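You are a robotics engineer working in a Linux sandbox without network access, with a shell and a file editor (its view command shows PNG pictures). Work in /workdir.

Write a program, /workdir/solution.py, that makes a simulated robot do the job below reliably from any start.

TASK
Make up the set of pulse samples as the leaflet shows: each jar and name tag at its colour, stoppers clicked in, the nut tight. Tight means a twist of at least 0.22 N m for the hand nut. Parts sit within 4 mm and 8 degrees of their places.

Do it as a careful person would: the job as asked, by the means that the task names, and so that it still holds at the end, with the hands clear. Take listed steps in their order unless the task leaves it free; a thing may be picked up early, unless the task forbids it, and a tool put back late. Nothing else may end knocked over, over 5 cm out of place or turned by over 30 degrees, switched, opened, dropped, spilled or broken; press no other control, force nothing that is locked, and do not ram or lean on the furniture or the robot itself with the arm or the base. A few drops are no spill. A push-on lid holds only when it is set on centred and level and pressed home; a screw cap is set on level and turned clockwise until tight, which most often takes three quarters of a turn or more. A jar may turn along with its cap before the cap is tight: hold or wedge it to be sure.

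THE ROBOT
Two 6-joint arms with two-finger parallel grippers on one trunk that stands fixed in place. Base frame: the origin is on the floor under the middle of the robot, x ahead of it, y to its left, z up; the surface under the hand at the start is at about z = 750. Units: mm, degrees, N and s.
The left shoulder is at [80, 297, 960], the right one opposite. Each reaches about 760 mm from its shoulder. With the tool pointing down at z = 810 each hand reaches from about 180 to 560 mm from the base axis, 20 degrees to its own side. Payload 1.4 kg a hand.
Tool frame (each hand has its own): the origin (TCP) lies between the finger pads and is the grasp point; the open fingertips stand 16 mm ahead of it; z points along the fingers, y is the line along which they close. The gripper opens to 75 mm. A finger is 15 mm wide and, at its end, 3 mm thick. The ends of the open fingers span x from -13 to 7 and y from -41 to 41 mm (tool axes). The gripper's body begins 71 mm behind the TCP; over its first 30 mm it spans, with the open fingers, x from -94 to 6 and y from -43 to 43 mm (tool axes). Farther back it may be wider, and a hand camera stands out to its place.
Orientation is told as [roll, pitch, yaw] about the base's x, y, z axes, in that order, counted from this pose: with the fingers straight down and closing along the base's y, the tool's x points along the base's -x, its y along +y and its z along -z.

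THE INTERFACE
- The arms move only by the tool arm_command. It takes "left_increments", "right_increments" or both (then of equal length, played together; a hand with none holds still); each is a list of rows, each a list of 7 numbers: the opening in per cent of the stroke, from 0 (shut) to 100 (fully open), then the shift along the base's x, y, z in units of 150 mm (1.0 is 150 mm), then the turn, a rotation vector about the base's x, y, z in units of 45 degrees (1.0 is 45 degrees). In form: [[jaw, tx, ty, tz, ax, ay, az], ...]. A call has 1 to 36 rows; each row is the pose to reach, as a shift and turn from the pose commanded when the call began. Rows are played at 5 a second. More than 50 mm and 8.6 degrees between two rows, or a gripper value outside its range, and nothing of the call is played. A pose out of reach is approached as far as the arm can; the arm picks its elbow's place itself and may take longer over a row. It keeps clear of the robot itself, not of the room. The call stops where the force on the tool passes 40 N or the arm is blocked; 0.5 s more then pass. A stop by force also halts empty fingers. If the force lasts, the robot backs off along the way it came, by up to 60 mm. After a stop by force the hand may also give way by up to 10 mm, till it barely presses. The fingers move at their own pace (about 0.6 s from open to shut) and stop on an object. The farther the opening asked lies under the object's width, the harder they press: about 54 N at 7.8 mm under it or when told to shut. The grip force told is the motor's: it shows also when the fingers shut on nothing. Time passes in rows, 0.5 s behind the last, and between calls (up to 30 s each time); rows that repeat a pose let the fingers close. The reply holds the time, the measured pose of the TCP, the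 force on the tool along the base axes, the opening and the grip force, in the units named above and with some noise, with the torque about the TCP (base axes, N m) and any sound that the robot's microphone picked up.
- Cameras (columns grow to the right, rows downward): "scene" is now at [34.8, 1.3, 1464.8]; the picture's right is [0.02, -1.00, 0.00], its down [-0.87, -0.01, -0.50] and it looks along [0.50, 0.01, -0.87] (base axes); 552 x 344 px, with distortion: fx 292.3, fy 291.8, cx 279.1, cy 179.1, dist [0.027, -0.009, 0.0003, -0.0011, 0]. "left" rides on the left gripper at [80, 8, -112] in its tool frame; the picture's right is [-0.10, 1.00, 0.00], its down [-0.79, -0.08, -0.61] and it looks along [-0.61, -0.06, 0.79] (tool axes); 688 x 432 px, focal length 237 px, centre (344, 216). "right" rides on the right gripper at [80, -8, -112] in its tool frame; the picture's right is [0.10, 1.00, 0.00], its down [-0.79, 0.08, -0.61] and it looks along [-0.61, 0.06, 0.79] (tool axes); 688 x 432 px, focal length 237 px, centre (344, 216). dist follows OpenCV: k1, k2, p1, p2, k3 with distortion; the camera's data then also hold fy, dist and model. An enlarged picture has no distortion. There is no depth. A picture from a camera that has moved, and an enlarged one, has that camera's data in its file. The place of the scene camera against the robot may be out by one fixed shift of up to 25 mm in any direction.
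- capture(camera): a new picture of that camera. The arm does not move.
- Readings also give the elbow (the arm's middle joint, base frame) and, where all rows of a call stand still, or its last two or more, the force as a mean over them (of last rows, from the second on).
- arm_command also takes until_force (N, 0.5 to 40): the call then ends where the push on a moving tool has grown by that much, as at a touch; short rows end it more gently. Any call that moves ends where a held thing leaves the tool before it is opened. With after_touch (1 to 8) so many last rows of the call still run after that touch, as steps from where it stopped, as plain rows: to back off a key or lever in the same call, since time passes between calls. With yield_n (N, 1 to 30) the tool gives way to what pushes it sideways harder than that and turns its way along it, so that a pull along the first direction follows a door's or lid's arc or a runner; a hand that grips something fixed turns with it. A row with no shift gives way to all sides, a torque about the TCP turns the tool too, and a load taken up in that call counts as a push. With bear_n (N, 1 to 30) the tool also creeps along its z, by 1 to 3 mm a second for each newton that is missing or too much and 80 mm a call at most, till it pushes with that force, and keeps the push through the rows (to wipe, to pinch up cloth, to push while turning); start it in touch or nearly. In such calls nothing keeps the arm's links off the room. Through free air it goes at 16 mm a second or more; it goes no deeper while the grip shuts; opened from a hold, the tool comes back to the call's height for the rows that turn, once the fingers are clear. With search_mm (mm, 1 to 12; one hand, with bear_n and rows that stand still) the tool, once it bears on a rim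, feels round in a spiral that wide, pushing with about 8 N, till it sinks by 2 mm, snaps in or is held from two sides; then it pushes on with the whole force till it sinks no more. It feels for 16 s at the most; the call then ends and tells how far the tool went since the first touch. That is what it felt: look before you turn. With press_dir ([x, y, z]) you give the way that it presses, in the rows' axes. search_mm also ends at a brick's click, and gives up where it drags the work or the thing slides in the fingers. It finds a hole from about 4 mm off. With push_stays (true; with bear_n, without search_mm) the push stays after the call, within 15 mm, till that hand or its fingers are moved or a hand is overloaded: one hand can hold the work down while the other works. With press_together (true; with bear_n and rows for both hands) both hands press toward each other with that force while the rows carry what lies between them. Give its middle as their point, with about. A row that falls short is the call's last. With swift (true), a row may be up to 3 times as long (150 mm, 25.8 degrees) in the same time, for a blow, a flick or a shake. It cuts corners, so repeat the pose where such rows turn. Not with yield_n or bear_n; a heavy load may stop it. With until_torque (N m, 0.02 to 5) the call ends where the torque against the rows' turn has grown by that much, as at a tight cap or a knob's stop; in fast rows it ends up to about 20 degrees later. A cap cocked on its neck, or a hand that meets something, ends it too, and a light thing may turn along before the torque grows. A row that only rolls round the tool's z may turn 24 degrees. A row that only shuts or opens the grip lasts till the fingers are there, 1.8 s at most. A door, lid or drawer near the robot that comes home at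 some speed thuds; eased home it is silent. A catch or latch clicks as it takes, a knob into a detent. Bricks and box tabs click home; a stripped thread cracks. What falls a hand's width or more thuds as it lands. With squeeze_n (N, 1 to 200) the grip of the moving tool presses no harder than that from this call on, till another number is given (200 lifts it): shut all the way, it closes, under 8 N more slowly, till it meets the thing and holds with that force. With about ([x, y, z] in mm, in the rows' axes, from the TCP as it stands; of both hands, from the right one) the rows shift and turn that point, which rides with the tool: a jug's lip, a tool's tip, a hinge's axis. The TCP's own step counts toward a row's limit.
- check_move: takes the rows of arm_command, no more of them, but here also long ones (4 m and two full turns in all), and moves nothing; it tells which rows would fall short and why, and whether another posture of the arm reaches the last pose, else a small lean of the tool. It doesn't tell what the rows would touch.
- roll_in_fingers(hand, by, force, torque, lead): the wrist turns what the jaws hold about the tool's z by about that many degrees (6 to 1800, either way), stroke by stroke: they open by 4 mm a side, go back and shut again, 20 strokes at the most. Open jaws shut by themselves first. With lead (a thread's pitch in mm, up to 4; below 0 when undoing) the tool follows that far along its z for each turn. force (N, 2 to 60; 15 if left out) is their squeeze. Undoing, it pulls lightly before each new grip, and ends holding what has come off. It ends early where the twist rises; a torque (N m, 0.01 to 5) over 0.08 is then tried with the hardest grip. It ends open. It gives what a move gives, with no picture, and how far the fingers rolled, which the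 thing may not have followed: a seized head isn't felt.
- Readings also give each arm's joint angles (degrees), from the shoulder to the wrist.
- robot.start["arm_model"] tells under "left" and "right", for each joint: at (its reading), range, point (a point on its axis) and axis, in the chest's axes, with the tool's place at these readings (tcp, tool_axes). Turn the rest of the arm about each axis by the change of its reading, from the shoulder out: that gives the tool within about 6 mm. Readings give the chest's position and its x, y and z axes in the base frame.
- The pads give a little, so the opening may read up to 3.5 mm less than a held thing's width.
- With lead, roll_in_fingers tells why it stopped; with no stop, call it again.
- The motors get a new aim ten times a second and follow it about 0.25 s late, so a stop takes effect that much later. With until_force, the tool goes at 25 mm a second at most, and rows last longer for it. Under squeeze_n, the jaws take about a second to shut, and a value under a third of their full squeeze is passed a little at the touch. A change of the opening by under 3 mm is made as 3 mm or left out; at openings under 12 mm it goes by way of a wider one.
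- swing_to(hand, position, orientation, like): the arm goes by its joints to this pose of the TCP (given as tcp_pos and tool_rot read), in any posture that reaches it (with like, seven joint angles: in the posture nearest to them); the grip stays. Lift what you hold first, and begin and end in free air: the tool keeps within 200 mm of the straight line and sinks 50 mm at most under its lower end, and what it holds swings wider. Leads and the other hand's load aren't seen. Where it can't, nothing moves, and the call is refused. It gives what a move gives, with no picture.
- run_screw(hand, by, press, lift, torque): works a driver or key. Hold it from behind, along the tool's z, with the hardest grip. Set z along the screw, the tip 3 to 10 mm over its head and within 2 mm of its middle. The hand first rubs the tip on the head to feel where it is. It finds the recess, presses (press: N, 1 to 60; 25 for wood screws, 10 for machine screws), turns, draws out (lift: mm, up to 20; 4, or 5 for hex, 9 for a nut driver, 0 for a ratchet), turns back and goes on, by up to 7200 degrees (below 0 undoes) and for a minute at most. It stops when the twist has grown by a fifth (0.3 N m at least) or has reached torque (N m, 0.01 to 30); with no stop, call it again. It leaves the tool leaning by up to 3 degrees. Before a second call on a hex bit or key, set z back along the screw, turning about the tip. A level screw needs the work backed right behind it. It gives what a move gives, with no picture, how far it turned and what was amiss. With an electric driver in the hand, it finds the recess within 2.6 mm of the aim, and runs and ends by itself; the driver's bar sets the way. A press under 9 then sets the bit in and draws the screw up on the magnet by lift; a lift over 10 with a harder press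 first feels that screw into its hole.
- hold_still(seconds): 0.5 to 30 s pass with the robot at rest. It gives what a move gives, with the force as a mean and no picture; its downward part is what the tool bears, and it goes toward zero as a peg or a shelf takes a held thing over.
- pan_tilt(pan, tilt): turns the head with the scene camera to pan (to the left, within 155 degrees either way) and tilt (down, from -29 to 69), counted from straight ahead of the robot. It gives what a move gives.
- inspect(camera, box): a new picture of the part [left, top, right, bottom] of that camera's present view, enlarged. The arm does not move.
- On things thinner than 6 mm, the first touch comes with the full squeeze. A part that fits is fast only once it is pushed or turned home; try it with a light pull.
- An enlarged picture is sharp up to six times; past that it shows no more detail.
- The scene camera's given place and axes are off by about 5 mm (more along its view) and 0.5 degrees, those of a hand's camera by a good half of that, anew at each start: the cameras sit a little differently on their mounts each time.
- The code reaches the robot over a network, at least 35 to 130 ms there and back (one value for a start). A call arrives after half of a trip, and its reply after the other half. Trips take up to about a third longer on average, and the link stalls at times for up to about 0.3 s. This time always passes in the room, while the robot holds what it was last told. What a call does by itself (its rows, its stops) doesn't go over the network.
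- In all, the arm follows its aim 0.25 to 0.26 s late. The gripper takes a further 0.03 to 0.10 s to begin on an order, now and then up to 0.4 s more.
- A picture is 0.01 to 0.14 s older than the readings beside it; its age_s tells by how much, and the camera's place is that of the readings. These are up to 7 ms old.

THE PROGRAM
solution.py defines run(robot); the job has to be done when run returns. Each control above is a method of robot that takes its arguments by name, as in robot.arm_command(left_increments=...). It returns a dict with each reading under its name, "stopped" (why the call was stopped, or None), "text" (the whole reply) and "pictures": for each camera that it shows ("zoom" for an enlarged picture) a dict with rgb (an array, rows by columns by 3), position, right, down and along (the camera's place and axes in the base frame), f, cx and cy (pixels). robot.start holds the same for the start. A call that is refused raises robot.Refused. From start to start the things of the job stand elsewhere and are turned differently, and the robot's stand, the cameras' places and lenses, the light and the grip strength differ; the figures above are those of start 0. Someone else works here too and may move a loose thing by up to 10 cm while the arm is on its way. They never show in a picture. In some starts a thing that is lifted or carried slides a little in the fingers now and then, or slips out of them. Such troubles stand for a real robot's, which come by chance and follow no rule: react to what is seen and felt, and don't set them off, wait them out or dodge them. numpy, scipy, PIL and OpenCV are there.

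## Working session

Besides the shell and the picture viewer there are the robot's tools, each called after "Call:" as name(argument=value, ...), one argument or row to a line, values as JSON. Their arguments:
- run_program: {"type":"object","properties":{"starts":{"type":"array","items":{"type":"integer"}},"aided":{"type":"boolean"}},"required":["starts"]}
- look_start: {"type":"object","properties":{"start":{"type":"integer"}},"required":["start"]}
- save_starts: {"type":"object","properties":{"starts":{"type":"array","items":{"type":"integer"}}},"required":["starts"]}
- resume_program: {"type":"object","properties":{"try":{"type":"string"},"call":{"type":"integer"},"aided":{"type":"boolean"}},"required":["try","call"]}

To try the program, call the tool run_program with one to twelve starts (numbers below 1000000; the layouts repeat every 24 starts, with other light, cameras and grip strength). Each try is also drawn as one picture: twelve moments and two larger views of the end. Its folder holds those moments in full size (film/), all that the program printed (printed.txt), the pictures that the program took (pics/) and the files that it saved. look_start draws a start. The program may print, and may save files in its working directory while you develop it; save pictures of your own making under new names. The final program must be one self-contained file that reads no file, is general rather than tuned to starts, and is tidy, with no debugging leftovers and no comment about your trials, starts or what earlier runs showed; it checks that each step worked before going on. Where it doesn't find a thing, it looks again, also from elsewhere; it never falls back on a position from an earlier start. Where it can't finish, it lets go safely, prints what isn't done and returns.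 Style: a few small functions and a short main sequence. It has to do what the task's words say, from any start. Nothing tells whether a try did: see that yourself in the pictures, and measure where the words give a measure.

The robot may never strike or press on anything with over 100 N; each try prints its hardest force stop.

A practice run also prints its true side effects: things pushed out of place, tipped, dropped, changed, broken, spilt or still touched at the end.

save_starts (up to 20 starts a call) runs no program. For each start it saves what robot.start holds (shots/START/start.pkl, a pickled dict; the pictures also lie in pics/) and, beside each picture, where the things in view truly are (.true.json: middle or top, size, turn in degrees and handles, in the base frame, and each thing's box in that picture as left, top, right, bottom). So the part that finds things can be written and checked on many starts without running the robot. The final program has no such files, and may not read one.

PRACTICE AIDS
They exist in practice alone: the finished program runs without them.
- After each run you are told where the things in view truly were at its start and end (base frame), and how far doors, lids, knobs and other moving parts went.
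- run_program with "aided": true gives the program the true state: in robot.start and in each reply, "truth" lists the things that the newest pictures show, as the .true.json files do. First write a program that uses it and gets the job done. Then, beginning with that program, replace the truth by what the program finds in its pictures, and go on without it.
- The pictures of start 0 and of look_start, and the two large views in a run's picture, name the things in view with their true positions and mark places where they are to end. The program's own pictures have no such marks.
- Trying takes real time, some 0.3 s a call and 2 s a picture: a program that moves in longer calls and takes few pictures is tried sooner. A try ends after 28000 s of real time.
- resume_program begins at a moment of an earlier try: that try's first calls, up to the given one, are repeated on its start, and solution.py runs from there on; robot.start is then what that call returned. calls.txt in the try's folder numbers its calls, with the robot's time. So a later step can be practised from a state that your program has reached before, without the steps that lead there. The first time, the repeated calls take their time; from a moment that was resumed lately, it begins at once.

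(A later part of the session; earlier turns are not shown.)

View /workdir/tmp/m.png

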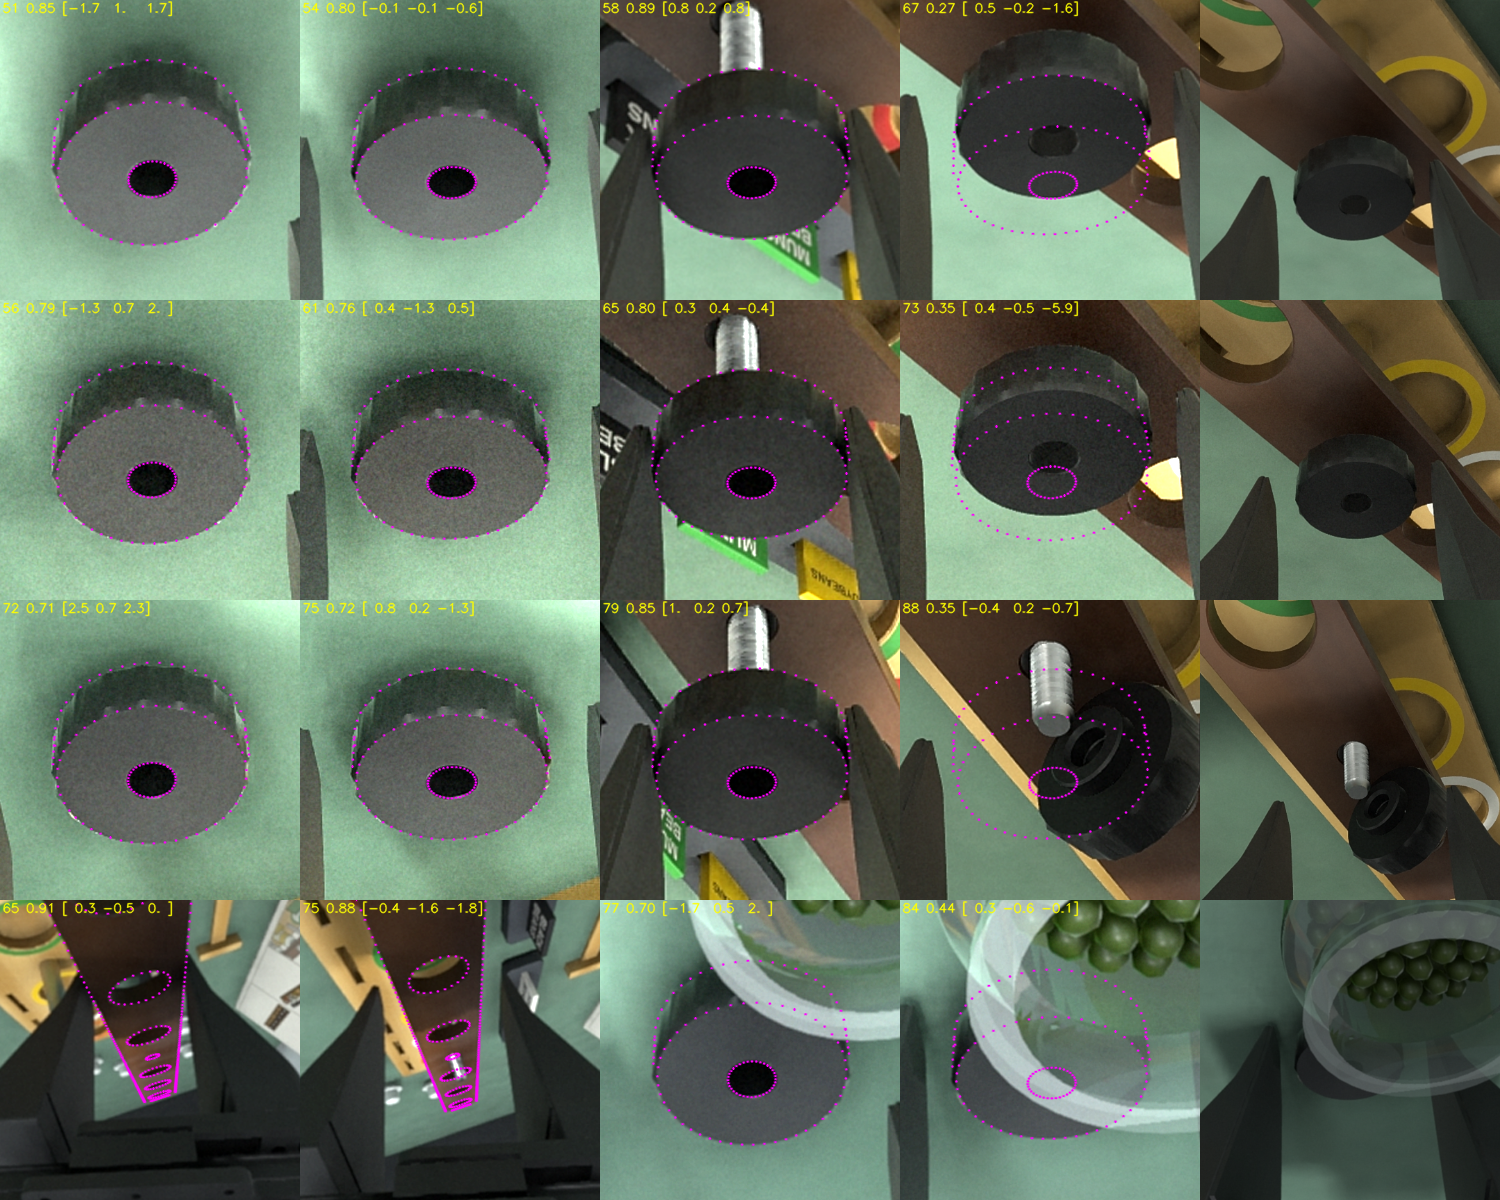

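```bash
cd /workdir && wc -l src/*.py && cat build.sh dev.py && cat src/a_base.py src/b_z_parts.py
```

```text
  108 src/a_base.py
  330 src/b_vision.py
  148 src/b_z_parts.py
  302 src/c_arm.py
  116 src/d_scene.py
   68 src/e_bench.py
   88 src/f_plan.py
  173 src/g_carry.py
 1333 total
#!/bin/bash
cd /workdir; cat src/*.py > core.py
"""Dev harness: logs replies and draws every fit."""
import sys,pickle,time,cv2,numpy as np
import core
from core import *
from mont import mont
np.set_printoptions(precision=2,suppress=True,linewidth=200)
_f=[None]
def DEBUG(*a):
    if _f[0] is None: _f[0]=open('log.txt','w')
    print(*a,file=_f[0],flush=True)
core.DEBUG=DEBUG
LOG=[]; SHOTS=[]; FITS=[]; N=[0]
class Spy:
    def __init__(s,r): s.r=r; s.start=r.start; s.Refused=r.Refused; s.truth=None
    def __getattr__(s,n):
        f=getattr(s.r,n)
        def g(**k):
            N[0]+=1
            rep=f(**k)
            LOG.append((N[0],n,k,{a:b for a,b in rep.items() if a not in('pictures','truth')}))
            if rep.get('truth'): s.truth=rep['truth']
            t=rep.get('text','')
            snd=[l for l in t.splitlines() if 'sound' in l.lower() or 'heard' in l.lower()]
            if rep.get('stopped') or snd: DEBUG(f'   [{N[0]}] {n} stopped={rep.get("stopped")} {snd}')
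            return rep
        return g
def overlay(v,p,w,held,text,size=300):
    mm={'Jar':44,'Stopper':28,'Nut':28,'Tag':34,'Bar':110,'Post':22}.get(type(p).__name__,30)
    im=v.lens['rgb'][...,::-1]
    c=v.pixels(apply(w,(0,0,p.height/2))); s=v.scale(w[:3,3]); k=size/(2*mm*s)
    M=np.array([[k,0,size/2-k*c[0]],[0,k,size/2-k*c[1]]]); o=cv2.warpAffine(im,M,(size,size),flags=cv2.INTER_CUBIC)
    o=np.clip(o*(220/max(np.percentile(o,99),60)),0,255).astype(np.uint8)
    px,n,seen=drawn(v,p.outline(apply(inverse(w),v.eye),True,held),w)
    for q,ok in zip(px*k+M[:,2],seen):
        if ok and np.abs(q).max()<2000: cv2.circle(o,tuple(int(round(x*8)) for x in q),5,(255,0,255),-1,cv2.LINE_AA,3)
    cv2.putText(o,text,(2,12),0,0.42,(0,255,255),1,cv2.LINE_AA); return o
_locate=Part.locate
def locate(self,view,g,spread,poses,held=False):
    w,s=_locate(self,view,g,spread,poses,held)
    d=inverse(g)@w
    DEBUG(f'   [{N[0]}] {"held" if held else "see"} {self.name}: {s:.2f} d{d[:3,3]} r{rotvec(d)/DEG}')
    SHOTS.append(overlay(view,self,w,held,f'{N[0]} {s:.2f} {d[:3,3].round(1)}'))
    lens={a:b for a,b in view.lens.items() if a!='rgb'}
    FITS.append(dict(n=N[0],cls=type(self).__name__,colour=self.colour,lens=lens,png=cv2.imencode('.png',view.lens['rgb'])[1],camera=view.camera,tool=view.tool,opening=view.opening,
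                     balance=(view.image-log_colour(view.lens)).mean((0,1)),guess=g,where=w,held=held,score=s,spread=spread))
    return w,s
Part.locate=locate
def finish(bench=None):
    for i in range(0,len(SHOTS),24): mont(f'fits{i//24}.png',SHOTS[i:i+24],6,1)
    pickle.dump((LOG,FITS),open('log.pkl','wb'))
def guarded(job):
    def run(robot):
        robot=Spy(robot); t=time.time()
        try: job(robot)
        finally: finish(); print(f'real {time.time()-t:.0f}s calls {N[0]}')
    return run
"""Makes up the pulse sample set: jars, stoppers, name tags, keeper bar and hand nut.

Lengths are in mm and poses are 4x4 matrices. The pose of a part is that of the middle of its foot.
Each arm is calibrated by looking at the tray, and every grasp and fit is steered by its hand camera.
"""
import cv2
import numpy as np
from scipy.optimize import least_squares

TABLE = 750.0
TRAY_TOP = 769.5
COLOURS = ("black", "red", "green", "yellow", "white", "orange")
POCKET_Y = dict(zip(COLOURS, (182.0, 116.0, 50.0, -50.0, -116.0, -182.0)))
SLOT_X, SLOT_FLOOR, POCKET_FLOOR = -46.0, -12.0, -12.0
RGB = dict(black=(52, 53, 55), red=(150, 50, 46), green=(62, 128, 62), yellow=(185, 152, 32),
           white=(195, 195, 190), orange=(190, 95, 35), wood=(165, 130, 72), flank=(100, 80, 38),
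           mat=(85, 103, 91), slot=(55, 38, 15), brown=(92, 66, 56), finger=(35, 35, 35))
PAD = 10.0  # the spot of the pads that is laid on a part lies this far ahead of the TCP
RELAY_COST = 10.0
DOWN = np.diag([-1.0, 1.0, -1.0, 1.0])
DEG = np.pi / 180


def DEBUG(*a):
    print(*a)


class Trouble(Exception):
    """A step that did not work."""


# ---------------------------------------------------------------- geometry

def pose(shift=(0, 0, 0), turn=(0, 0, 0)):
    """The pose with this shift and rotation vector."""
    result = np.eye(4)
    result[:3, :3] = cv2.Rodrigues(np.array(turn, float))[0]
    result[:3, 3] = shift
    return result


def at(x=0.0, y=0.0, z=0.0, yaw=0.0):
    return pose((x, y, z), (0, 0, yaw))


def rotvec(matrix):
    r = matrix[:3, :3]
    axis = np.array([r[2, 1] - r[1, 2], r[0, 2] - r[2, 0], r[1, 0] - r[0, 1]]) / 2
    sine = np.linalg.norm(axis)
    return axis * np.arctan2(sine, (np.trace(r) - 1) / 2) / max(sine, 1e-12)


def yaw_of(matrix):
    return np.arctan2(matrix[1, 0], matrix[0, 0])


def inverse(matrix):
    return np.linalg.inv(matrix)


def apply(matrix, points):
    return np.asarray(points, float) @ matrix[:3, :3].T + matrix[:3, 3]


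def gap(start, goal):
    """The shift and rotation vector that lead from one pose to another, in the outer frame."""
    return np.r_[goal[:3, 3] - start[:3, 3], rotvec(goal[:3, :3] @ start[:3, :3].T)]


def moved(start, step):
    result = pose(start[:3, 3] + step[:3], step[3:])
    result[:3, :3] = result[:3, :3] @ start[:3, :3]
    return result


def raised(matrix, height):
    return at(z=height) @ matrix


def withdrawn(tool, height):
    """A tool pose raised within the plane of its fingers, so that they keep clear of what lies between them."""
    way = np.array([0, 0, 1]) - tool[2, 1] * tool[:3, 1]
    return pose(way * height / way[2]) @ tool


def frame(axes, origin):
    """The pose whose axes come nearest to these three rounded ones."""
    u, _, v = np.linalg.svd(np.transpose(axes))
    result = pose(origin)
    result[:3, :3] = u @ v
    return result


def from_angles(position, angles):
    roll, pitch, yaw = np.radians(angles)
    return at(*position, yaw) @ pose(turn=(0, pitch, 0)) @ pose(turn=(roll, 0, 0)) @ DOWN


def to_angles(matrix):
    r = matrix @ DOWN
    return np.degrees([np.arctan2(r[2, 1], r[2, 2]), -np.arcsin(r[2, 0]), yaw_of(r)])


def pointing(position, heading, tilt):
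    """A tool pose whose fingers point down, tilted forward along the heading."""
    return at(*position, heading) @ pose(turn=(0, -tilt, 0)) @ DOWN


# ---------------------------------------------------------------- the parts

def solid(where, half_x, half_y, radius, top):
    """An obstacle: an upright block with round corners that reaches up to top over a pose."""
    return [*where[:2, 3], yaw_of(where), half_x, half_y, radius, where[2, 3] + top]


class Part:
    """A part of the set. Its class tells its shape, how it is held and how it is fitted."""

    round, zoom, aim_zoom, weight = True, 2.8, 2.0, 0.0
    leeway, fussy, stand_off = 1.8, 2, (0, 0, 0)
    roughly = (0,)  # turns (degrees) to try when looking for it

    def __init__(self, name, colour, home):
        self.name, self.colour, self.home = name, colour, home
        self.pose, self.done, self.mishaps = None, False, 0

    def outline(self, eye, close, held):
        return turned_outline(self.profile, eye, close)

    def solids(self, where):
        return [solid(where, 0, 0, radius, top) for radius, top in self.tiers]

    def grip(self, tilt, heading=0.0, lean=0.0, along=0.0):
        """The tool's pose in the part's frame, with the pads on the part and the fingertips over its ledge."""
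        turn = pose(turn=(0, -lean * DEG, 0)) @ pointing((0, 0, 0), heading * DEG, tilt * DEG) @ at(z=-PAD)
        tips = apply(turn, [(x, 0, 16) for x in (-7, 6)])
        return at(0, along, max(self.waist, self.ledge + 1.7 - tips[:, 2].min())) @ turn

    def grips(self, side):
        """The ways to hold it, each after its cost."""
        return [(abs(tilt - 15) ** 1.5 / 12, self.grip(tilt))
                for tilt in (15, 10, 20, 5, 25, 0, 30, 35, 40, 44, 48, 52, 55)]

    def underside(self):
        """Points round its foot."""
        _, _, _, half_x, half_y, radius, _ = self.solids(np.eye(4))[0]
        return np.array([(x, y, 0) for x in (-half_x - radius, 0, half_x + radius)
                         for y in np.linspace(-1, 1, int(half_y) // 10 + 3) * (half_y + radius)])

    def stand(self, where):
        """What it is kept on, as obstacles."""
        return []

    def find(self, view, guess, reach):
        """Its pose, standing within reach of a guess, and a score for how clear it is; by its colour from afar."""
        poses = around(guess, span(reach, 2), span(reach, 2), turns=[(0, 0, turn * DEG) for turn in self.roughly])
        face, pixel = view.face(self.colour), view.scale(guess[:3, 3])
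        where, _ = best_of(view, self.outline(apply(inverse(guess), view.eye), False, False), poses, face)
        outline = self.outline(apply(inverse(where), view.eye), False, False)
        spread = (5, 5, 0.3, 0.05, 0.05, 0.01 if self.round else 5)
        where, _, _ = fit(view, outline, where, spread, (2 + 1.5 * pixel, 2 + 0.6 * pixel, 2), face)
        return where, best_of(view, outline, where[None], face)[1]

    def locate(self, view, guess, spread, poses, held=False):
        """Its pose in a close view, fitted from the likeliest of these poses, and the share of its edges that show."""
        score = scores(view, self.outline(apply(inverse(guess), view.eye), True, held), poses)
        pixel, found = view.scale(guess[:3, 3]), []
        places = view.pixels(poses[:, :3, 3] + poses[:, :3, 2] * self.height / 2)
        while len(found) < 8 and score.max() > -1:
            start = poses[score.argmax()]
            score[np.linalg.norm(places - places[score.argmax()], axis=1) < 1.2 * pixel] = -1
            outline = self.outline(apply(inverse(start), view.eye), True, held)
            found.append(fit(view, outline, guess, spread, (2 + 1.2 * pixel, 2 + 0.6 * pixel, 3, 2.5), start=start)[:2])
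        return max(found, key=lambda entry: entry[1])

    def spot(self, view, guess, reach):
        """Its pose and score in a close view, where it stands upright within reach of a guess."""
        turns = [(0, 0, turn * DEG / 2) for turn in self.roughly]
        poses = around(guess, span(reach, 2), span(reach, 2), span(4, 2), turns)
        return self.locate(view, guess, (8, 8, 1, 0.1, 0.1, 0.01 if self.round else 8), poses)


class Jar(Part):
    tiers, width, height, foot = ((22.5, 50), (18, 62)), 45, 62, 0
    rank, clear, room = 3, 0.28, 14
    waist, ledge, play, entry, weight, leeway = 35, 0, 7, 12, 0.8, 5

    def outline(self, eye, close, held):
        toward = np.arctan2(eye[1], eye[0]) / DEG
        rims = [arc((0, 0, height), 22.5, 36, toward - 72, toward + 72) for height in (29.5, 45.2)]
        rims[0][:, 2], rims[1][:, 2] = (0, 0, -1), (0, 0, 1)
        mouth = [arc((0, 0, 62), 18.25, 48), arc((0, 0, 62), 14.5, 40)] if close else []
        return np.concatenate([*rims, *mouth, flanks(22.5, 30.5, 44.4, eye), flanks(22.5, 31, 44, eye)])


class Stopper(Part):
    profile = ((13.2, 0.5), (13.9, 1.6), (13.9, 9), (18.25, 9), (18.25, 12.5), (10.9, 12.8), (10.9, 26.8), (8.1, 29.6))
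    tiers, width, height, foot = ((18.5, 13), (10.8, 30)), 21.6, 30, 0
    rank, clear, room = 2, 0.55, 10
    waist, ledge, play, entry = 22, 13.5, 7, 9


class Nut(Part):
    profile = ((9, 0), (9, 5.6), (17.4, 5.6), (17.4, 14.6), (16.6, 15.7))
    tiers, width, height, foot = ((17.5, 16),), 35, 16, 0
    rank, clear, room = 4, 0.35, 10
    waist, ledge, play, entry, fussy = 10.5, 1.5, 7, 18, 10

    def outline(self, eye, close, held):
        edges = turned_outline(self.profile, eye, close)
        if not close:
            return edges
        return np.concatenate([edges[edges[:, 0, 2] != 14.6], arc((0, 0, 15.7), 4.2, 36, outward=-1)])


class Tag(Part):
    round, roughly = False, (-8, 0, 8)
    width, height, foot = 44, 36, 4
    rank, clear, room = 1, 0.5, 1
    waist, ledge, play, entry, leeway = 27, 14, 5, 12, 3

    def outline(self, eye, close, held):
        edges = block_outline((-2.5, -21.4, 0.7 if held else 14), (2.5, 21.4, 35.3), eye, 1, close)
        return edges if held else edges[edges[:, 0, 2] > 14.1]

    def solids(self, where):
        return [solid(where, 2.5, 22, 0, 36)]

    def stand(self, where):
        return [solid(where, 20, 33, 0, 13)]


class Bar(Part):
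    round, roughly, zoom, aim_zoom = False, (-1, 0, 1), 1.2, 1.1
    width, height, foot = 40, 10, 14
    rank, clear, room = 0, 0.4, 0
    waist, ledge, play, entry, weight, fussy, stand_off = 5, -9, 5, 28, 1.0, 1, (55, 0, 6)

    def outline(self, eye, close, held):
        holes = [arc((0, y, 10), 13.4, 24, outward=-1) for y in POCKET_Y.values()]
        return np.concatenate([block_outline((-20, -212, 0), (20, 212, 10), eye, 7, close), *holes,
                               arc((0, 0, 10), 4.9, 16, outward=-1)])

    def solids(self, where):
        return [solid(where, 20, 212, 0, 10)]

    def grips(self, side):
        return sorted([(tilt ** 2 / 250 + lean / 8 + max(lean - 14, 0) * 1.5 + along / 25,
                        self.grip(tilt, -90 * side, lean, along * side))
                       for tilt in (0, 10, 20, 30) for lean in (0, 8, 11, 14, 17, 20, 23)
                       for along in (0, 25, 50, 83, 116, 149)], key=lambda entry: entry[0])

    def stand(self, where):
        return [solid(where @ at(y=y), 30, 7, 0, 6) for y in (-82, 82)]
```

```bash
cd /workdir && cat src/c_arm.py
```

```text
# ---------------------------------------------------------------- an arm

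class Arm:
    """One arm: its chain of joints, the errors of that chain, and moves that allow for the joints' friction."""

    JOINTS = [0, 1, 3, 4, 5, 6]
    # How far off each may be: base shift and turn, joint zeros, tool shift and turn, and the joints' play.
    DOUBT = np.r_[25, 25, 10, np.radians([0.6, 1.2, 0.1, 3, 1, 1, 3, 3, 3]), 1, 1, 1,
                  np.radians([0.3, 0.3, 0.3] + [0.04] * 6)]
    PLAY = np.radians([0.14, 0.04, 0.03, 0.06, 0.07, 0.09])
    SAG = np.radians([0, 0.37, 0, 0.72, 0, 0])  # how far each link droops when it is held out level
    STIFFNESS = np.array([80, 80, 80, 10, 10, 10]) * 1e3  # N mm / rad
    WRIST = np.array([0, 0, 0, 1, 1, 1])

    def __init__(self, robot, name):
        self.robot, self.name, self.side = robot, name, 1 if name == "left" else -1
        model = robot.start["arm_model"][name]
        chest = frame(robot.start["chest axes"], robot.start["chest position"])
        self.zero = np.radians(model["at"])[self.JOINTS]
        self.limits = np.radians(model["range"])[self.JOINTS]
        self.points = apply(chest, model["point"])[self.JOINTS]
        axes = np.array(model["axis"])[self.JOINTS] @ chest[:3, :3].T
        self.axes = axes / np.linalg.norm(axes, axis=1)[:, None]
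        self.home = chest @ frame(model["tool_axes"], model["tcp"])
        self.read_mount = inverse(self.home) @ camera_pose(robot.start["pictures"][name])
        self.mount = self.read_mount
        self.errors, self.sightings = np.zeros(len(self.DOUBT)), []
        self.friction = np.radians([[0.45, 1.2, 1.0, 0.75, 0.65, 0.65], [0.45, 1.5, 1.2, 0.7, 0.65, 0.65]])
        self.way, self.jaw, self.parked, self.balance = np.zeros(6), 100.0, False, 0.0
        self.part, self.held = None, np.eye(4)  # the part in the hand, and its pose in the tool's frame
        self.note(robot.start)
        self.aim = self.joints

    def chain(self, joints):
        """The pose that the robot reads at these joint angles, and its Jacobian."""
        link, axes, points = np.eye(4), [], []
        for axis, point, angle in zip(self.axes, self.points, joints - self.zero):
            axes.append(link[:3, :3] @ axis)
            points.append(apply(link, point))
            step = pose(turn=axis * angle)
            step[:3, 3] = point - step[:3, :3] @ point
            link = link @ step
        link = link @ self.home
        return link, np.r_[np.cross(axes, link[:3, 3] - np.array(points)).T, np.transpose(axes)]

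    def unchain(self, goal, joints):
        """The joint angles that read as this pose, and how far they fall short (mm)."""
        weight = np.array([1, 1, 1, 200, 200, 200.0])
        for _ in range(25):
            now, jacobian = self.chain(joints)
            error, jacobian = gap(now, goal) * weight, jacobian * weight[:, None]
            if np.abs(error).max() < 0.005:
                break
            step = np.linalg.solve(jacobian.T @ jacobian + 4 * np.eye(6), jacobian.T @ error)
            joints = np.clip(joints + step / max(1, np.abs(step).max() / 0.5), *self.limits.T)
        return joints, np.abs(error).max()

    def corrections(self, errors, way):
        shoulder = pose(self.points[0])
        return (shoulder @ pose(errors[:3], errors[3:6]) @ inverse(shoulder),
                errors[6:12] - (self.PLAY + errors[18:]) * way, pose(errors[12:15], errors[15:18]))

    def sag(self, joints):
        return self.SAG * np.sin(np.cumsum(joints) - joints[0])

    def tool(self, joints=None, way=None, errors=None):
        """Where the tool truly is, as far as the calibration knows."""
        joints = self.joints if joints is None else joints
        base, zeros, flange = self.corrections(self.errors if errors is None else errors,
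                                               self.way if way is None else way)
        return base @ self.chain(joints + zeros + self.sag(joints))[0] @ flange

    def solve(self, goal, joints=None):
        """The joint readings that bring the tool truly to a pose, and how far they fall short (mm)."""
        base, zeros, flange = self.corrections(self.errors, self.way)
        if joints is None:
            heading = self.heading(goal[:3, 3])
            joints = np.r_[-self.side * heading, np.radians([45, 65, 55, 90, 0])]
        joints, short = self.unchain(inverse(base) @ goal @ inverse(flange), joints + zeros + self.sag(joints))
        return joints - zeros - self.sag(joints - zeros), short

    def nearest(self, goal):
        """This pose, drawn toward the shoulder as far as it takes to bring it well within reach."""
        for _ in range(12):
            joints, short = self.solve(goal)
            if short < 0.1 and joints[2] > 22 * DEG:
                break
            heading = self.heading(goal[:3, 3])
            goal = at(-8 * np.cos(heading), -8 * np.sin(heading)) @ goal
        return goal

    def heading(self, point):
        return np.arctan2(point[1] - self.points[0, 1], point[0] - self.points[0, 0])

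    def note(self, reply):
        """Takes in the readings of a reply."""
        joints = np.radians(reply[self.name + "_joint angles"])[self.JOINTS]
        read, jacobian = self.chain(joints)
        self.joints = joints + np.linalg.pinv(jacobian[:3]) @ (reply[self.name + "_tcp_pos"] - read[:3, 3])
        self.width = reply[self.name + "_width"]

    def play(self, commands, jaws=None, **options):
        """Plays commanded joint angles, one row each, and returns the last reply."""
        rows, last = [], self.aim
        for joints, jaw in zip(commands, jaws or [self.jaw] * len(commands)):
            step = gap(self.chain(last)[0], self.chain(joints)[0])
            count = int(max(np.linalg.norm(step[:3]) / 44, np.linalg.norm(step[3:]) / (8.2 * DEG))) + 1
            rows += [(last + (joints - last) * (k + 1) / count, jaw) for k in range(count)]
            last = joints
        self.parked = False
        for first in range(0, len(rows), 36):
            start, units = self.chain(self.aim)[0], np.repeat([150, 45 * DEG], 3)
            steps = [[float(jaw), *(gap(start, self.chain(joints)[0]) / units).tolist()]
                     for joints, jaw in rows[first:first + 36]]
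            reply = self.robot.arm_command(**{self.name + "_increments": steps}, **options)
            self.note(reply)
            self.aim, self.jaw = rows[first:first + 36][-1]
            if reply["stopped"] or "out of reach" in reply["text"]:
                self.aim = self.joints
                if "until_torque" not in options:
                    raise Trouble(f"a move of the {self.name} arm fell short: {reply['stopped'] or 'out of reach'}")
                break
        return reply

    def shifts(self, joints):
        """How the turn of each joint shifts the part in the hand, or else the tool."""
        tool, jacobian = self.chain(joints)
        return jacobian[:3] + np.cross(jacobian[3:].T, tool[:3, :3] @ self.held[:3, 3]).T

    def bearing(self, joints, push=0.0):
        """The command at which the arm rests at these joint angles, carries its load and pushes down (N)."""
        load = self.part.weight if self.part else 0.0
        return (joints + (self.friction[0] - self.friction[1]) / 2 * (1 - self.WRIST)
                + self.shifts(joints)[2] * (load - push) / self.STIFFNESS)

    def follow(self, path, hold=4, free=True, **options):
        """Leads the joints along a path, each commanded ahead by what its friction will take."""
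        commands, last, push = [], self.joints, np.zeros(6)
        for joints in path:
            push = np.clip(push + (joints - last) / (0.08 * DEG), -1, 1)
            self.way = np.clip(self.way + (joints - last) / self.PLAY, -1, 1)
            commands.append(self.bearing(joints) + push * self.friction.mean(0))
            last = joints
        before = self.joints
        reply = self.play(commands + commands[-1:] * hold, **options)
        if free and hold >= 3 and not reply["stopped"]:
            short = np.clip((last - self.joints) * push, -0.6 * DEG, 0.6 * DEG) * (np.abs(last - before) > 0.4 * DEG)
            self.friction = np.maximum(self.friction + 0.2 * short * [push == 1, push == -1], 0.1 * DEG)
        return reply

    def route(self, goals, pace):
        """Joint angles along straight lines through the goals, easing in and out of each."""
        path, start, joints = [], self.tool(), self.joints
        for goal in goals:
            step = gap(start, goal)
            turn = np.abs(self.solve(goal, joints)[0] - joints).max()
            count = int(max(np.linalg.norm(step[:3]), 5 * max(turn, np.linalg.norm(step[3:])) / DEG) / pace) + 1
            for share in np.arange(1, count + 1) / count:
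                eased = 0.5 * share + 0.25 * (1 - np.cos(np.pi * share))
                joints, short = self.solve(moved(start, step * eased), joints)
                path.append(joints)
            path += [joints] * (2 if goal is not goals[-1] else 0)
            if short > 8:
                raise Trouble(f"the {self.name} arm cannot reach {goal[:3, 3].round()}")
            start = goal
        return path

    def move(self, *goals, pace=25.0, **options):
        """Takes the tool through these poses, by about pace mm a row."""
        return self.follow(self.route(goals, pace), **options)

    def rock(self, command, joints, strength=2.0, rows=18):
        """Rocks some joints round a command, less and less, which frees them of their friction."""
        wave = np.sign(np.sin((np.arange(rows)[:, None] + [0.5, 2.5, 0.5, 0.5, 1.5, 0.5]) * np.pi / 2))
        size = np.linspace(strength, 0.5, rows)[:, None] * self.friction.mean(0) * joints
        self.way = self.way * (1 - joints)
        return self.play([*(command + wave * size), command])

    def dip(self, joints):
        """The turn of the shoulder that lowers the tool by a millimetre, and the shift that this gives."""
        shift = self.shifts(joints)[:, 1]
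        return np.eye(6)[1] / -shift[2], shift / -shift[2]

    def sink(self, depth):
        """Lowers the tool by the shoulder alone, which keeps it on a known path."""
        turn = self.dip(self.joints)[0]
        command = self.bearing(self.joints + turn * depth) + np.sign(turn) * self.friction.mean(0)
        step = (command - self.aim) * (1 - self.WRIST)
        self.play([self.aim + step * min(k / 7, 1) for k in range(2, 11)])

    def over(self, goal):
        """How far the held part, or else the tool, is over a pose."""
        return (self.tool() @ self.held)[2, 3] - goal[2, 3]

    def miss(self, goal):
        """The shift (x, y) and turn by which the shoulder alone would miss a pose with the held part or the tool."""
        error = gap(self.tool() @ self.held, goal)
        return np.r_[(error[:3] + self.dip(self.joints)[1] * error[2])[:2], error[5]]

    def nudge(self, miss):
        """The turns of the wrist that make up for a miss, with that of the shoulder that keeps the height."""
        shifts, (turn, slope) = self.shifts(self.joints)[:, 3:], self.dip(self.joints)
        step = np.linalg.solve(np.r_[(shifts + np.outer(slope, shifts[2]))[:2], self.chain(self.joints)[1][5:, 3:]], miss)
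        return np.r_[0, 0, 0, step] + turn * (shifts[2] @ step)

    def trim(self, goal, within, height=np.inf, angle=3.0):
        """Turns the wrist till the miss of a pose is small; the shoulder too, where it is over or under by height."""
        command = self.bearing(self.joints)
        for k in range(4):
            miss, over = self.miss(goal), self.over(goal)
            DEBUG(f'      trim {k} {miss[:2]} {over:.1f} {miss[2]/DEG:.2f}')
            if np.linalg.norm(miss[:2]) < within and abs(over) < height and abs(miss[2]) < angle * DEG:
                break
            joints = self.WRIST + np.eye(6)[1] * (abs(over) > height)
            command = command + (self.nudge(miss) + self.dip(self.joints)[0] * over) * joints * (0.8 if k else 1)
            self.rock(command, joints)

    def press(self, force):
        """Pushes straight down with a force (N) on what the hand bears on, and eases off again."""
        return self.play([self.bearing(self.joints, force * share) for share in (0.25, 0.5, 0.75, 1, 1, 1, 1, 0.5, 0.1)])

    def open_to(self, width, **options):
        """Sets the fingers to an opening (mm) while the arm stays where it is."""
        return self.play([self.bearing(self.joints)] * 4, [np.clip(width / 0.75, 0, 100)] * 4, **options)

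    def swing(self, goal):
        """A quick move through free air, after which the commanded pose is known again."""
        joints = self.solve(goal)[0]
        command = self.chain(joints)[0]
        self.note(self.robot.swing_to(hand=self.name, position=command[:3, 3].tolist(),
                                      orientation=to_angles(command).tolist()))
        self.aim, self.parked = joints, False

    def park(self):
        """Takes the hand up and out to its side, clear of the work and of the scene camera's view."""
        if not self.parked:
            here = self.tool()
            if here[2, 3] < 910:
                self.move(self.nearest(raised(here, 920 - here[2, 3])), hold=0)
            self.swing(pointing((60, 500 * self.side, 990), 85 * DEG * self.side, 0))
            self.parked = True

    def look(self, point=None, zoom=1.0):
        """A picture from the hand camera, enlarged around a point if one is given."""
        if point is None:
            picture = self.robot.capture(camera=self.name)["pictures"][self.name]
            self.balance = balance_of(picture)
        else:
            picture = enlarge(self.robot, self.name, apply(inverse(self.tool() @ self.mount), point), zoom)
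        self.joints = self.unchain(camera_pose(picture) @ inverse(self.read_mount), self.joints)[0]
        return View(picture, self.tool() @ self.mount, self.balance, self.tool(), self.width)

    def find_fingers(self):
        """Learns where the camera sits from its picture of the open fingers; True if they were clear."""
        view = self.look(apply(self.tool(), (0, 0, -10)), 2.6)
        bare = View(view.lens, self.read_mount)
        guess = np.eye(4)
        for reaches in ((26, 18, 12), (8, 5, 3, 3)):
            guess, share, _ = fit(bare, finger_outline(), guess, (6, 6, 6, 0.2, 0.2, 0.2), reaches)
        if share > 0.6:
            self.mount = inverse(guess) @ self.read_mount
        return share > 0.6

    def learn(self, camera):
        """Fits the arm's errors anew, with one more true pose of its camera."""
        self.sightings.append((self.joints, self.way, camera))

        def misfit(errors):
            gaps = [gap(self.tool(joints, way, errors) @ self.mount, seen) for joints, way, seen in self.sightings]
            return np.r_[(gaps / np.repeat([0.7, 0.17 * DEG], 3)).ravel(), errors / self.DOUBT]

        self.errors = least_squares(misfit, self.errors, x_scale=self.DOUBT, max_nfev=8).x


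def calibrate(arm, tray):
    """Looks at the tray from a range of postures and learns the arm's errors from it."""
    # The tool's place before the tray's middle (x, y to the arm's side, z), its heading, tilt and lean.
    stands = ((-110, 140, 170, 0, 0, 0), (-60, 200, 135, -35, 5, 12), (-110, 30, 130, 0, 20, -15),
              (-20, 40, 150, -35, 25, 0), (-150, 190, 120, 10, -8, -12), (-10, 170, 125, -50, 12, -10),
              (-70, -20, 125, 20, 22, 12), (-70, 120, 115, 25, 10, 0))
    fingers = False
    for x, y, z, heading, tilt, lean in stands:
        place = apply(tray, (x, y * arm.side, z))
        goal = pointing(place, heading * DEG * arm.side, tilt * DEG) @ pose(turn=(lean * DEG * arm.side, 0, 0))
        if arm.solve(goal)[1] > 0.1:
            continue
        if not fingers:
            arm.swing(goal)
            arm.open_to(75)
            fingers = arm.find_fingers()
            arm.jaw = 0
        arm.move(goal, hold=5)
        view = arm.look()
        guess = swivel(view, TRAY, tray, 9 if not arm.sightings else 3)
        seen, share, count = fit(view, TRAY, guess, (30, 30, 30, 6, 6, 6), (8, 6, 4, 3, 2, 2))
        if share > 0.55 and count > 200:
            arm.learn(tray @ inverse(seen) @ view.camera)
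    arm.park()
    if not fingers or len(arm.sightings) < 4:
        raise Trouble(f"the {arm.name} hand camera cannot make out its fingers and the tray")
```

```bash
cd /workdir && cat src/f_plan.py src/g_carry.py
```

```text
# ---------------------------------------------------------------- planning

def gripper_points(opening):
    """Points on the outside of the fingers, the gripper's body and its camera, in the tool's frame."""
    points = [(x, side * (opening / 2 + thickness), z) for z in np.linspace(-60, 16, 20) for side in (1, -1)
              for x in np.linspace(max(finger_back(z), -94), 6, int((6 - finger_back(z)) / 9) + 2)
              for thickness in (0, finger_thickness(z))]
    points += [(x, y, -62) for x in np.linspace(-94, 6, 9) for y in np.linspace(-45, 45, 9)]
    points += [(x, y, z) for x in (-94, 8) for y in np.linspace(-45, 45, 7) for z in (-85, -110, -135)]
    points += [(x, y, z) for x, z in ((25, -122), (45, -120), (68, -117), (80, -110), (91, -103), (106, -123))
               for y in (-22, -8, 8, 22)]
    return np.array(points)


def on_tray(goal):
    return goal[2, 3] > TABLE + 1


def strain(arm, tool):
    """How awkward a pose is for the arm; infinite where it, or the air over it, is out of reach."""
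    joints, short = arm.solve(tool)
    if short > 0.1 or (np.minimum(joints - arm.limits[:, 0], arm.limits[:, 1] - joints) < 5 * DEG).any():
        return np.inf
    above, short = arm.solve(raised(tool, max(25, 865 - tool[2, 3])), joints)
    elbow = min(joints[2], above[2] + 10 * DEG) / DEG
    return np.inf if short > 0.1 or elbow < 22 else max(45 - elbow, 0) ** 2 / 80 + (joints[5] / DEG / 60) ** 2


def crowding(solids, points):
    """The cost of how near these points come to the obstacles and the table; infinite if they touch."""
    room = np.r_[distances(solids, points).min(0), points[:, 2].min() - TABLE + 0.5]
    return np.inf if room.min() < 1 else (np.maximum(8 - room, 0) ** 2).sum() / 5


def stance(arm, part, grip, where, solids, points):
    """The cost of holding a part at a pose, and that pose; a round part is turned as suits best."""
    best = (np.inf, where)
    near = solids[distances(solids, np.array([[*where[:2, 3], 0]]))[0] < 200]
    near = near if len(near) else solids[:1]
    for turn in (0, 15, -15, 30, -30, 45, -45, 60, -60, 80, -80, 100, -100) if part.round else (0,):
        turned = at(*where[:3, 3], arm.heading(where[:3, 3]) + turn * DEG) if part.round else where
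        cost = crowding(near, apply(turned @ grip, points))
        if cost + (turn / 70) ** 2 < best[0]:
            best = min(best, (cost + strain(arm, turned @ grip), turned), key=lambda entry: entry[0])
    return best


def best_carry(bench, part, start, goal, limit=np.inf):
    """The cheapest way to take a part from one pose to another: (cost, arm, grip, start, goal), or None."""
    solids, points, best = bench.solids(part), gripper_points(part.width + 2 * part.play), None
    for arm in bench.arms:
        for cost, grip in part.grips(arm.side):
            cost, ends = cost * (part.fussy if on_tray(goal) else 1), []
            for where in (goal, start):
                if cost < limit:
                    more, turned = stance(arm, part, grip, where, solids, points)
                    cost, ends = cost + more, [turned] + ends
            if cost < limit:
                limit, best = cost, (cost, arm, grip, *ends)
    return best


def rests(bench, part):
    """Places where a part may be set down between two holds."""
    if isinstance(part, Tag):
        slots = [bench.tray @ tag.home for tag in bench.tags]
        return [slot for slot in slots if distances(bench.solids(), raised(slot, 20)[None, :3, 3]).min() > 3]
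    spots = table_grid(TABLE, 4.0)[bench.free(60)]
    aims = [(300, 0), (330, np.clip(part.pose[1, 3], -150, 150))] if part.round and len(spots) else []
    return [at(*spots[np.linalg.norm(spots[:, :2] - aim, axis=1).argmin()]) for aim in aims]


def plan(bench, part):
    """The next carry for a part: to its place or, where that is awkward, to a rest on the way."""
    goal = bench.tray @ part.home
    best = best_carry(bench, part, part.pose, goal)
    limit = best[0] - RELAY_COST if best else np.inf
    for rest in rests(bench, part) if limit > 0 else []:
        if np.linalg.norm(gap(rest, part.pose)[:2]) > 50 and np.linalg.norm(gap(rest, goal)[:2]) > 5:
            first = best_carry(bench, part, part.pose, rest, limit)
            second = first and best_carry(bench, part, rest, goal, limit - first[0])
            if second:
                limit, best = first[0] + second[0], first
    if not best:
        raise Trouble(f"no hand can get at the {part.name}")
    return best[1:]


# ---------------------------------------------------------------- carrying

def travel(bench, arm, goal, opening=0.0):
    """Takes the tool up, across and down to a pose, no higher than the things under its way call for."""
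    for other in bench.arms:
        if other is not arm:
            other.park()
    if arm.parked:
        arm.swing(arm.nearest(raised(goal, 950 - goal[2, 3])))
    points, solids, start = gripper_points(max(opening, arm.width))[::2], bench.solids(), arm.tool()
    if arm.part:
        points, solids = np.r_[points, apply(arm.held, arm.part.underside())], bench.solids(arm.part)
    step, level = gap(start, goal) * [1, 1, 0, 1, 1, 1], min(start[2, 3], goal[2, 3])
    for share in np.linspace(0, 1, int(np.linalg.norm(step[:2]) / 15 + np.linalg.norm(step[3:]) / 0.15) + 2):
        spots = apply(moved(start, share * step), points)
        tops = np.where(distances(solids, spots * [1, 1, 0]) < 14, solids[:, -1], TABLE)
        level = max(level, start[2, 3] + (np.where(tops > 900, TABLE, tops).max(1) - spots[:, 2]).max() + 26)
    ways = [arm.nearest(raised(end, level - end[2, 3])) for end in (start, goal) if level > end[2, 3] + 2]
    arm.jaw = arm.jaw if arm.part else min(opening / 0.75, 100)
    arm.move(*ways, goal)


def sight(arm, part, where, reach):
    """Where the hand camera sees a standing part, within reach of where it is thought to be."""
    seen, share = part.spot(arm.look(apply(where, (0, 0, part.height / 2)), part.zoom), where, reach)
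    if share < 0.55:
        raise Trouble(f"the {part.name} is not where it was")
    return seen


def check_hold(arm, view):
    """Measures the held part's pose in the tool's frame anew, allowing for a slide between the fingers."""
    part, guess, pads = arm.part, view.tool @ arm.held, view.tool @ at(z=PAD)
    yaw = 0.01 if part.round else 3
    seen, share = part.locate(view, guess, (0.5, 0.5, 0.5, 0.4, 0.1, yaw), guess[None], held=True)
    ray = (guess[:3, 3] - view.eye) / np.linalg.norm(guess[:3, 3] - view.eye)
    seen[:3, 3] -= ray * (ray @ gap(guess, seen)[:3])
    if share < 0.7:
        poses = around(pads, span(12, 2), (0,), span(12, 2), [(0, turn * DEG, 0) for turn in span(15, 3)])
        slid, more = part.locate(view, guess, (3, 1, 3, 1, 3, yaw), poses @ inverse(pads) @ guess, held=True)
        if more > share + 0.1:
            seen, share = slid, more
    if share < 0.45 or arm.width < part.width - 6:
        raise Trouble(f"the {part.name} is not in the hand")
    arm.held = inverse(view.tool) @ seen


def pick(bench, arm, part, grip, start):
    """Takes hold of a part and lifts it clear."""
    over = part.height + 12 - apply(grip, (6, 0, 16))[2]
    travel(bench, arm, withdrawn(start @ grip, over), part.width + 2 * part.play)
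    start = part.pose = sight(arm, part, start, 12)
    if np.linalg.norm(gap(arm.tool(), withdrawn(start @ grip, over))[:2]) > 3:
        arm.move(withdrawn(start @ grip, over - 4), pace=10, hold=2)
    arm.move(withdrawn(start @ grip, 1), pace=8)
    arm.trim(start @ grip, 2, part.leeway)
    start = sight(arm, part, start, 4)
    DEBUG("   at grip", gap(start @ grip, arm.tool())[:3])
    if arm.over(start @ grip) > part.leeway + 2:
        raise Trouble(f"the fingers do not get down round the {part.name}")
    arm.open_to(0)
    if not -5 < arm.width - part.width < 3.5:
        raise Trouble(f"the fingers have not got the {part.name} (opening {arm.width} mm)")
    arm.part, arm.held = part, inverse(arm.tool()) @ start
    arm.held[1, 3] -= apply(arm.held, apply(grip, (0, 0, PAD)))[1]
    arm.move(raised(arm.tool(), 22), pace=7, hold=0)


def take_aim(bench, arm, goal):
    """Looks at the held part and at its place in one picture, and returns where that place is seen."""
    part = arm.part
    view = arm.look(apply(arm.tool() @ arm.held, np.array([0, 0, -5]) - np.array(part.stand_off) / 2), part.aim_zoom)
    check_hold(arm, view)
    if not on_tray(goal):
        return goal
    tray, _, count = fit(view, TRAY, bench.tray, (3, 3, 1, 0.15, 0.15, 0.5), (12, 8, 5, 3, 2))
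    DEBUG("   tray", gap(bench.tray, tray) / np.repeat([1, DEG], 3), count)
    if count < 40:
        raise Trouble("the tray is not where it was")
    goal = tray @ inverse(bench.tray) @ goal
    if isinstance(part, Stopper):
        jar, guess = bench.jars[bench.stoppers.index(part)], raised(goal, -53)
        seen, share = jar.locate(view, guess, (2, 2, 0.02, 0.1, 0.1, 0.01), around(guess, span(2, 1), span(2, 1)))
        if share > 0.45:
            goal = at(*gap(guess, seen)[:3]) @ goal
    return goal


def hover(arm, mouth):
    """The tool's pose from which the shoulder alone takes the held part down to a pose."""
    joints = arm.solve(mouth @ inverse(arm.held))[0]
    return arm.tool(joints - 8 * arm.dip(joints)[0])


def enter(arm, mouth):
    """Lines the held part up with the mouth of its place and lowers it in, rocking it on the rim; True if it went in."""
    arm.trim(mouth, 0.6, angle=3 if arm.part.round else 0.5)
    depth = max(3, arm.part.entry / 6)
    arm.sink(arm.over(mouth) + 2 * depth)
    DEBUG('   sunk', gap(mouth, arm.tool() @ arm.held)[:3], arm.miss(mouth)[:2])
    command = arm.aim + (arm.bearing(arm.joints, 2) - arm.bearing(arm.joints)) * arm.WRIST
    for _ in range(3):
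        if arm.over(mouth) < -depth:
            break
        arm.rock(command, arm.WRIST, 3.5, 24)
        DEBUG('   rocked', gap(mouth, arm.tool() @ arm.held)[:3], arm.miss(mouth)[:2])
        command = command + arm.nudge(arm.miss(mouth)) + arm.dip(arm.joints)[0]
    return arm.over(mouth) < -depth


def seat(arm, goal, within):
    """Lowers the held part onto its seat, rocking it where it sticks; True if it got there."""
    for depth in (3, 6, 9):
        path = arm.route([raised(goal, -depth) @ inverse(arm.held)], 4)
        arm.follow(path, free=False)
        DEBUG('   lowered', gap(goal, arm.tool() @ arm.held)[:3])
        if arm.over(goal) > within:
            arm.rock(np.where(arm.WRIST, arm.bearing(path[-1]), arm.aim), arm.WRIST, 2.5, 14)
            DEBUG('   rocked', gap(goal, arm.tool() @ arm.held)[:3])
        if arm.over(goal) < within:
            return True
    return False


def click(arm):
    """Presses the held stopper harder and harder; True once it is heard to snap in."""
    for force in (14, 20, 26, 32):
        reply = arm.press(force)
        DEBUG('   pressed', force, reply.get("heard"), arm.tool()[:3, 3])
        if "snap" in str(reply.get("heard")):
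            return True
    return False


def let_go(arm, part):
    """Opens the fingers round a part and lifts them clear of it."""
    arm.part, arm.held = None, np.eye(4)
    arm.open_to(part.width + 2 * part.play)
    arm.move(arm.nearest(withdrawn(arm.tool(), part.height + 12 - part.waist)), pace=9, hold=2)


def put(bench, arm, goal):
    """Carries the held part to a pose and works it into its seat there; returns where that seat is seen."""
    part = arm.part
    entry, stand_off = (part.entry, part.stand_off) if on_tray(goal) else (0, (0, 0, 0))
    travel(bench, arm, hover(arm, raised(goal, entry) @ at(*stand_off)))
    for offset in ((-0.5, 0), (-0.5, 0), (-2.5, 0), (-0.5, 2), (-0.5, -2), (1.5, 0)):
        aim = take_aim(bench, arm, goal)
        mouth = at(*apply(at(yaw=arm.heading(aim[:3, 3])), (*offset, entry))) @ aim
        error = gap(arm.tool(), hover(arm, mouth))
        DEBUG('   hover error', error[:3], error[3:] / DEG)
        if np.linalg.norm(error[:3]) > 6 or np.linalg.norm(error[3:5]) > 2.5 * DEG:
            arm.move(hover(arm, mouth), pace=8)
        if isinstance(part, Nut) and entry:
            return aim
        if (not entry or enter(arm, mouth)) and seat(arm, aim, 3.5 if isinstance(part, Stopper) and entry else 2):
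            if not (isinstance(part, Stopper) and entry) or click(arm):
                return aim
        arm.move(raised(arm.tool(), 4 - arm.over(mouth)), hover(arm, raised(aim, entry) @ at(*stand_off)), pace=6)
    raise Trouble(f"the {part.name} does not go in")


def carry(bench, part):
    """Takes a part to its place or to a rest on the way, and checks that it stands there."""
    arm, grip, start, goal = plan(bench, part)
    DEBUG(part.name, arm.name, 'tilt', round(np.degrees(np.arccos(-grip[2, 2]))), start[:3, 3], '->', goal[:3, 3])
    pick(bench, arm, part, grip, start)
    part.pose = put(bench, arm, goal)
    let_go(arm, part)
    seen = sight(arm, part, part.pose, 4)
    DEBUG("   rests", gap(part.pose, seen)[:3])
    part.done = np.linalg.norm(gap(bench.tray @ part.home, seen)[:3]) < 7
    part.pose = seen
```

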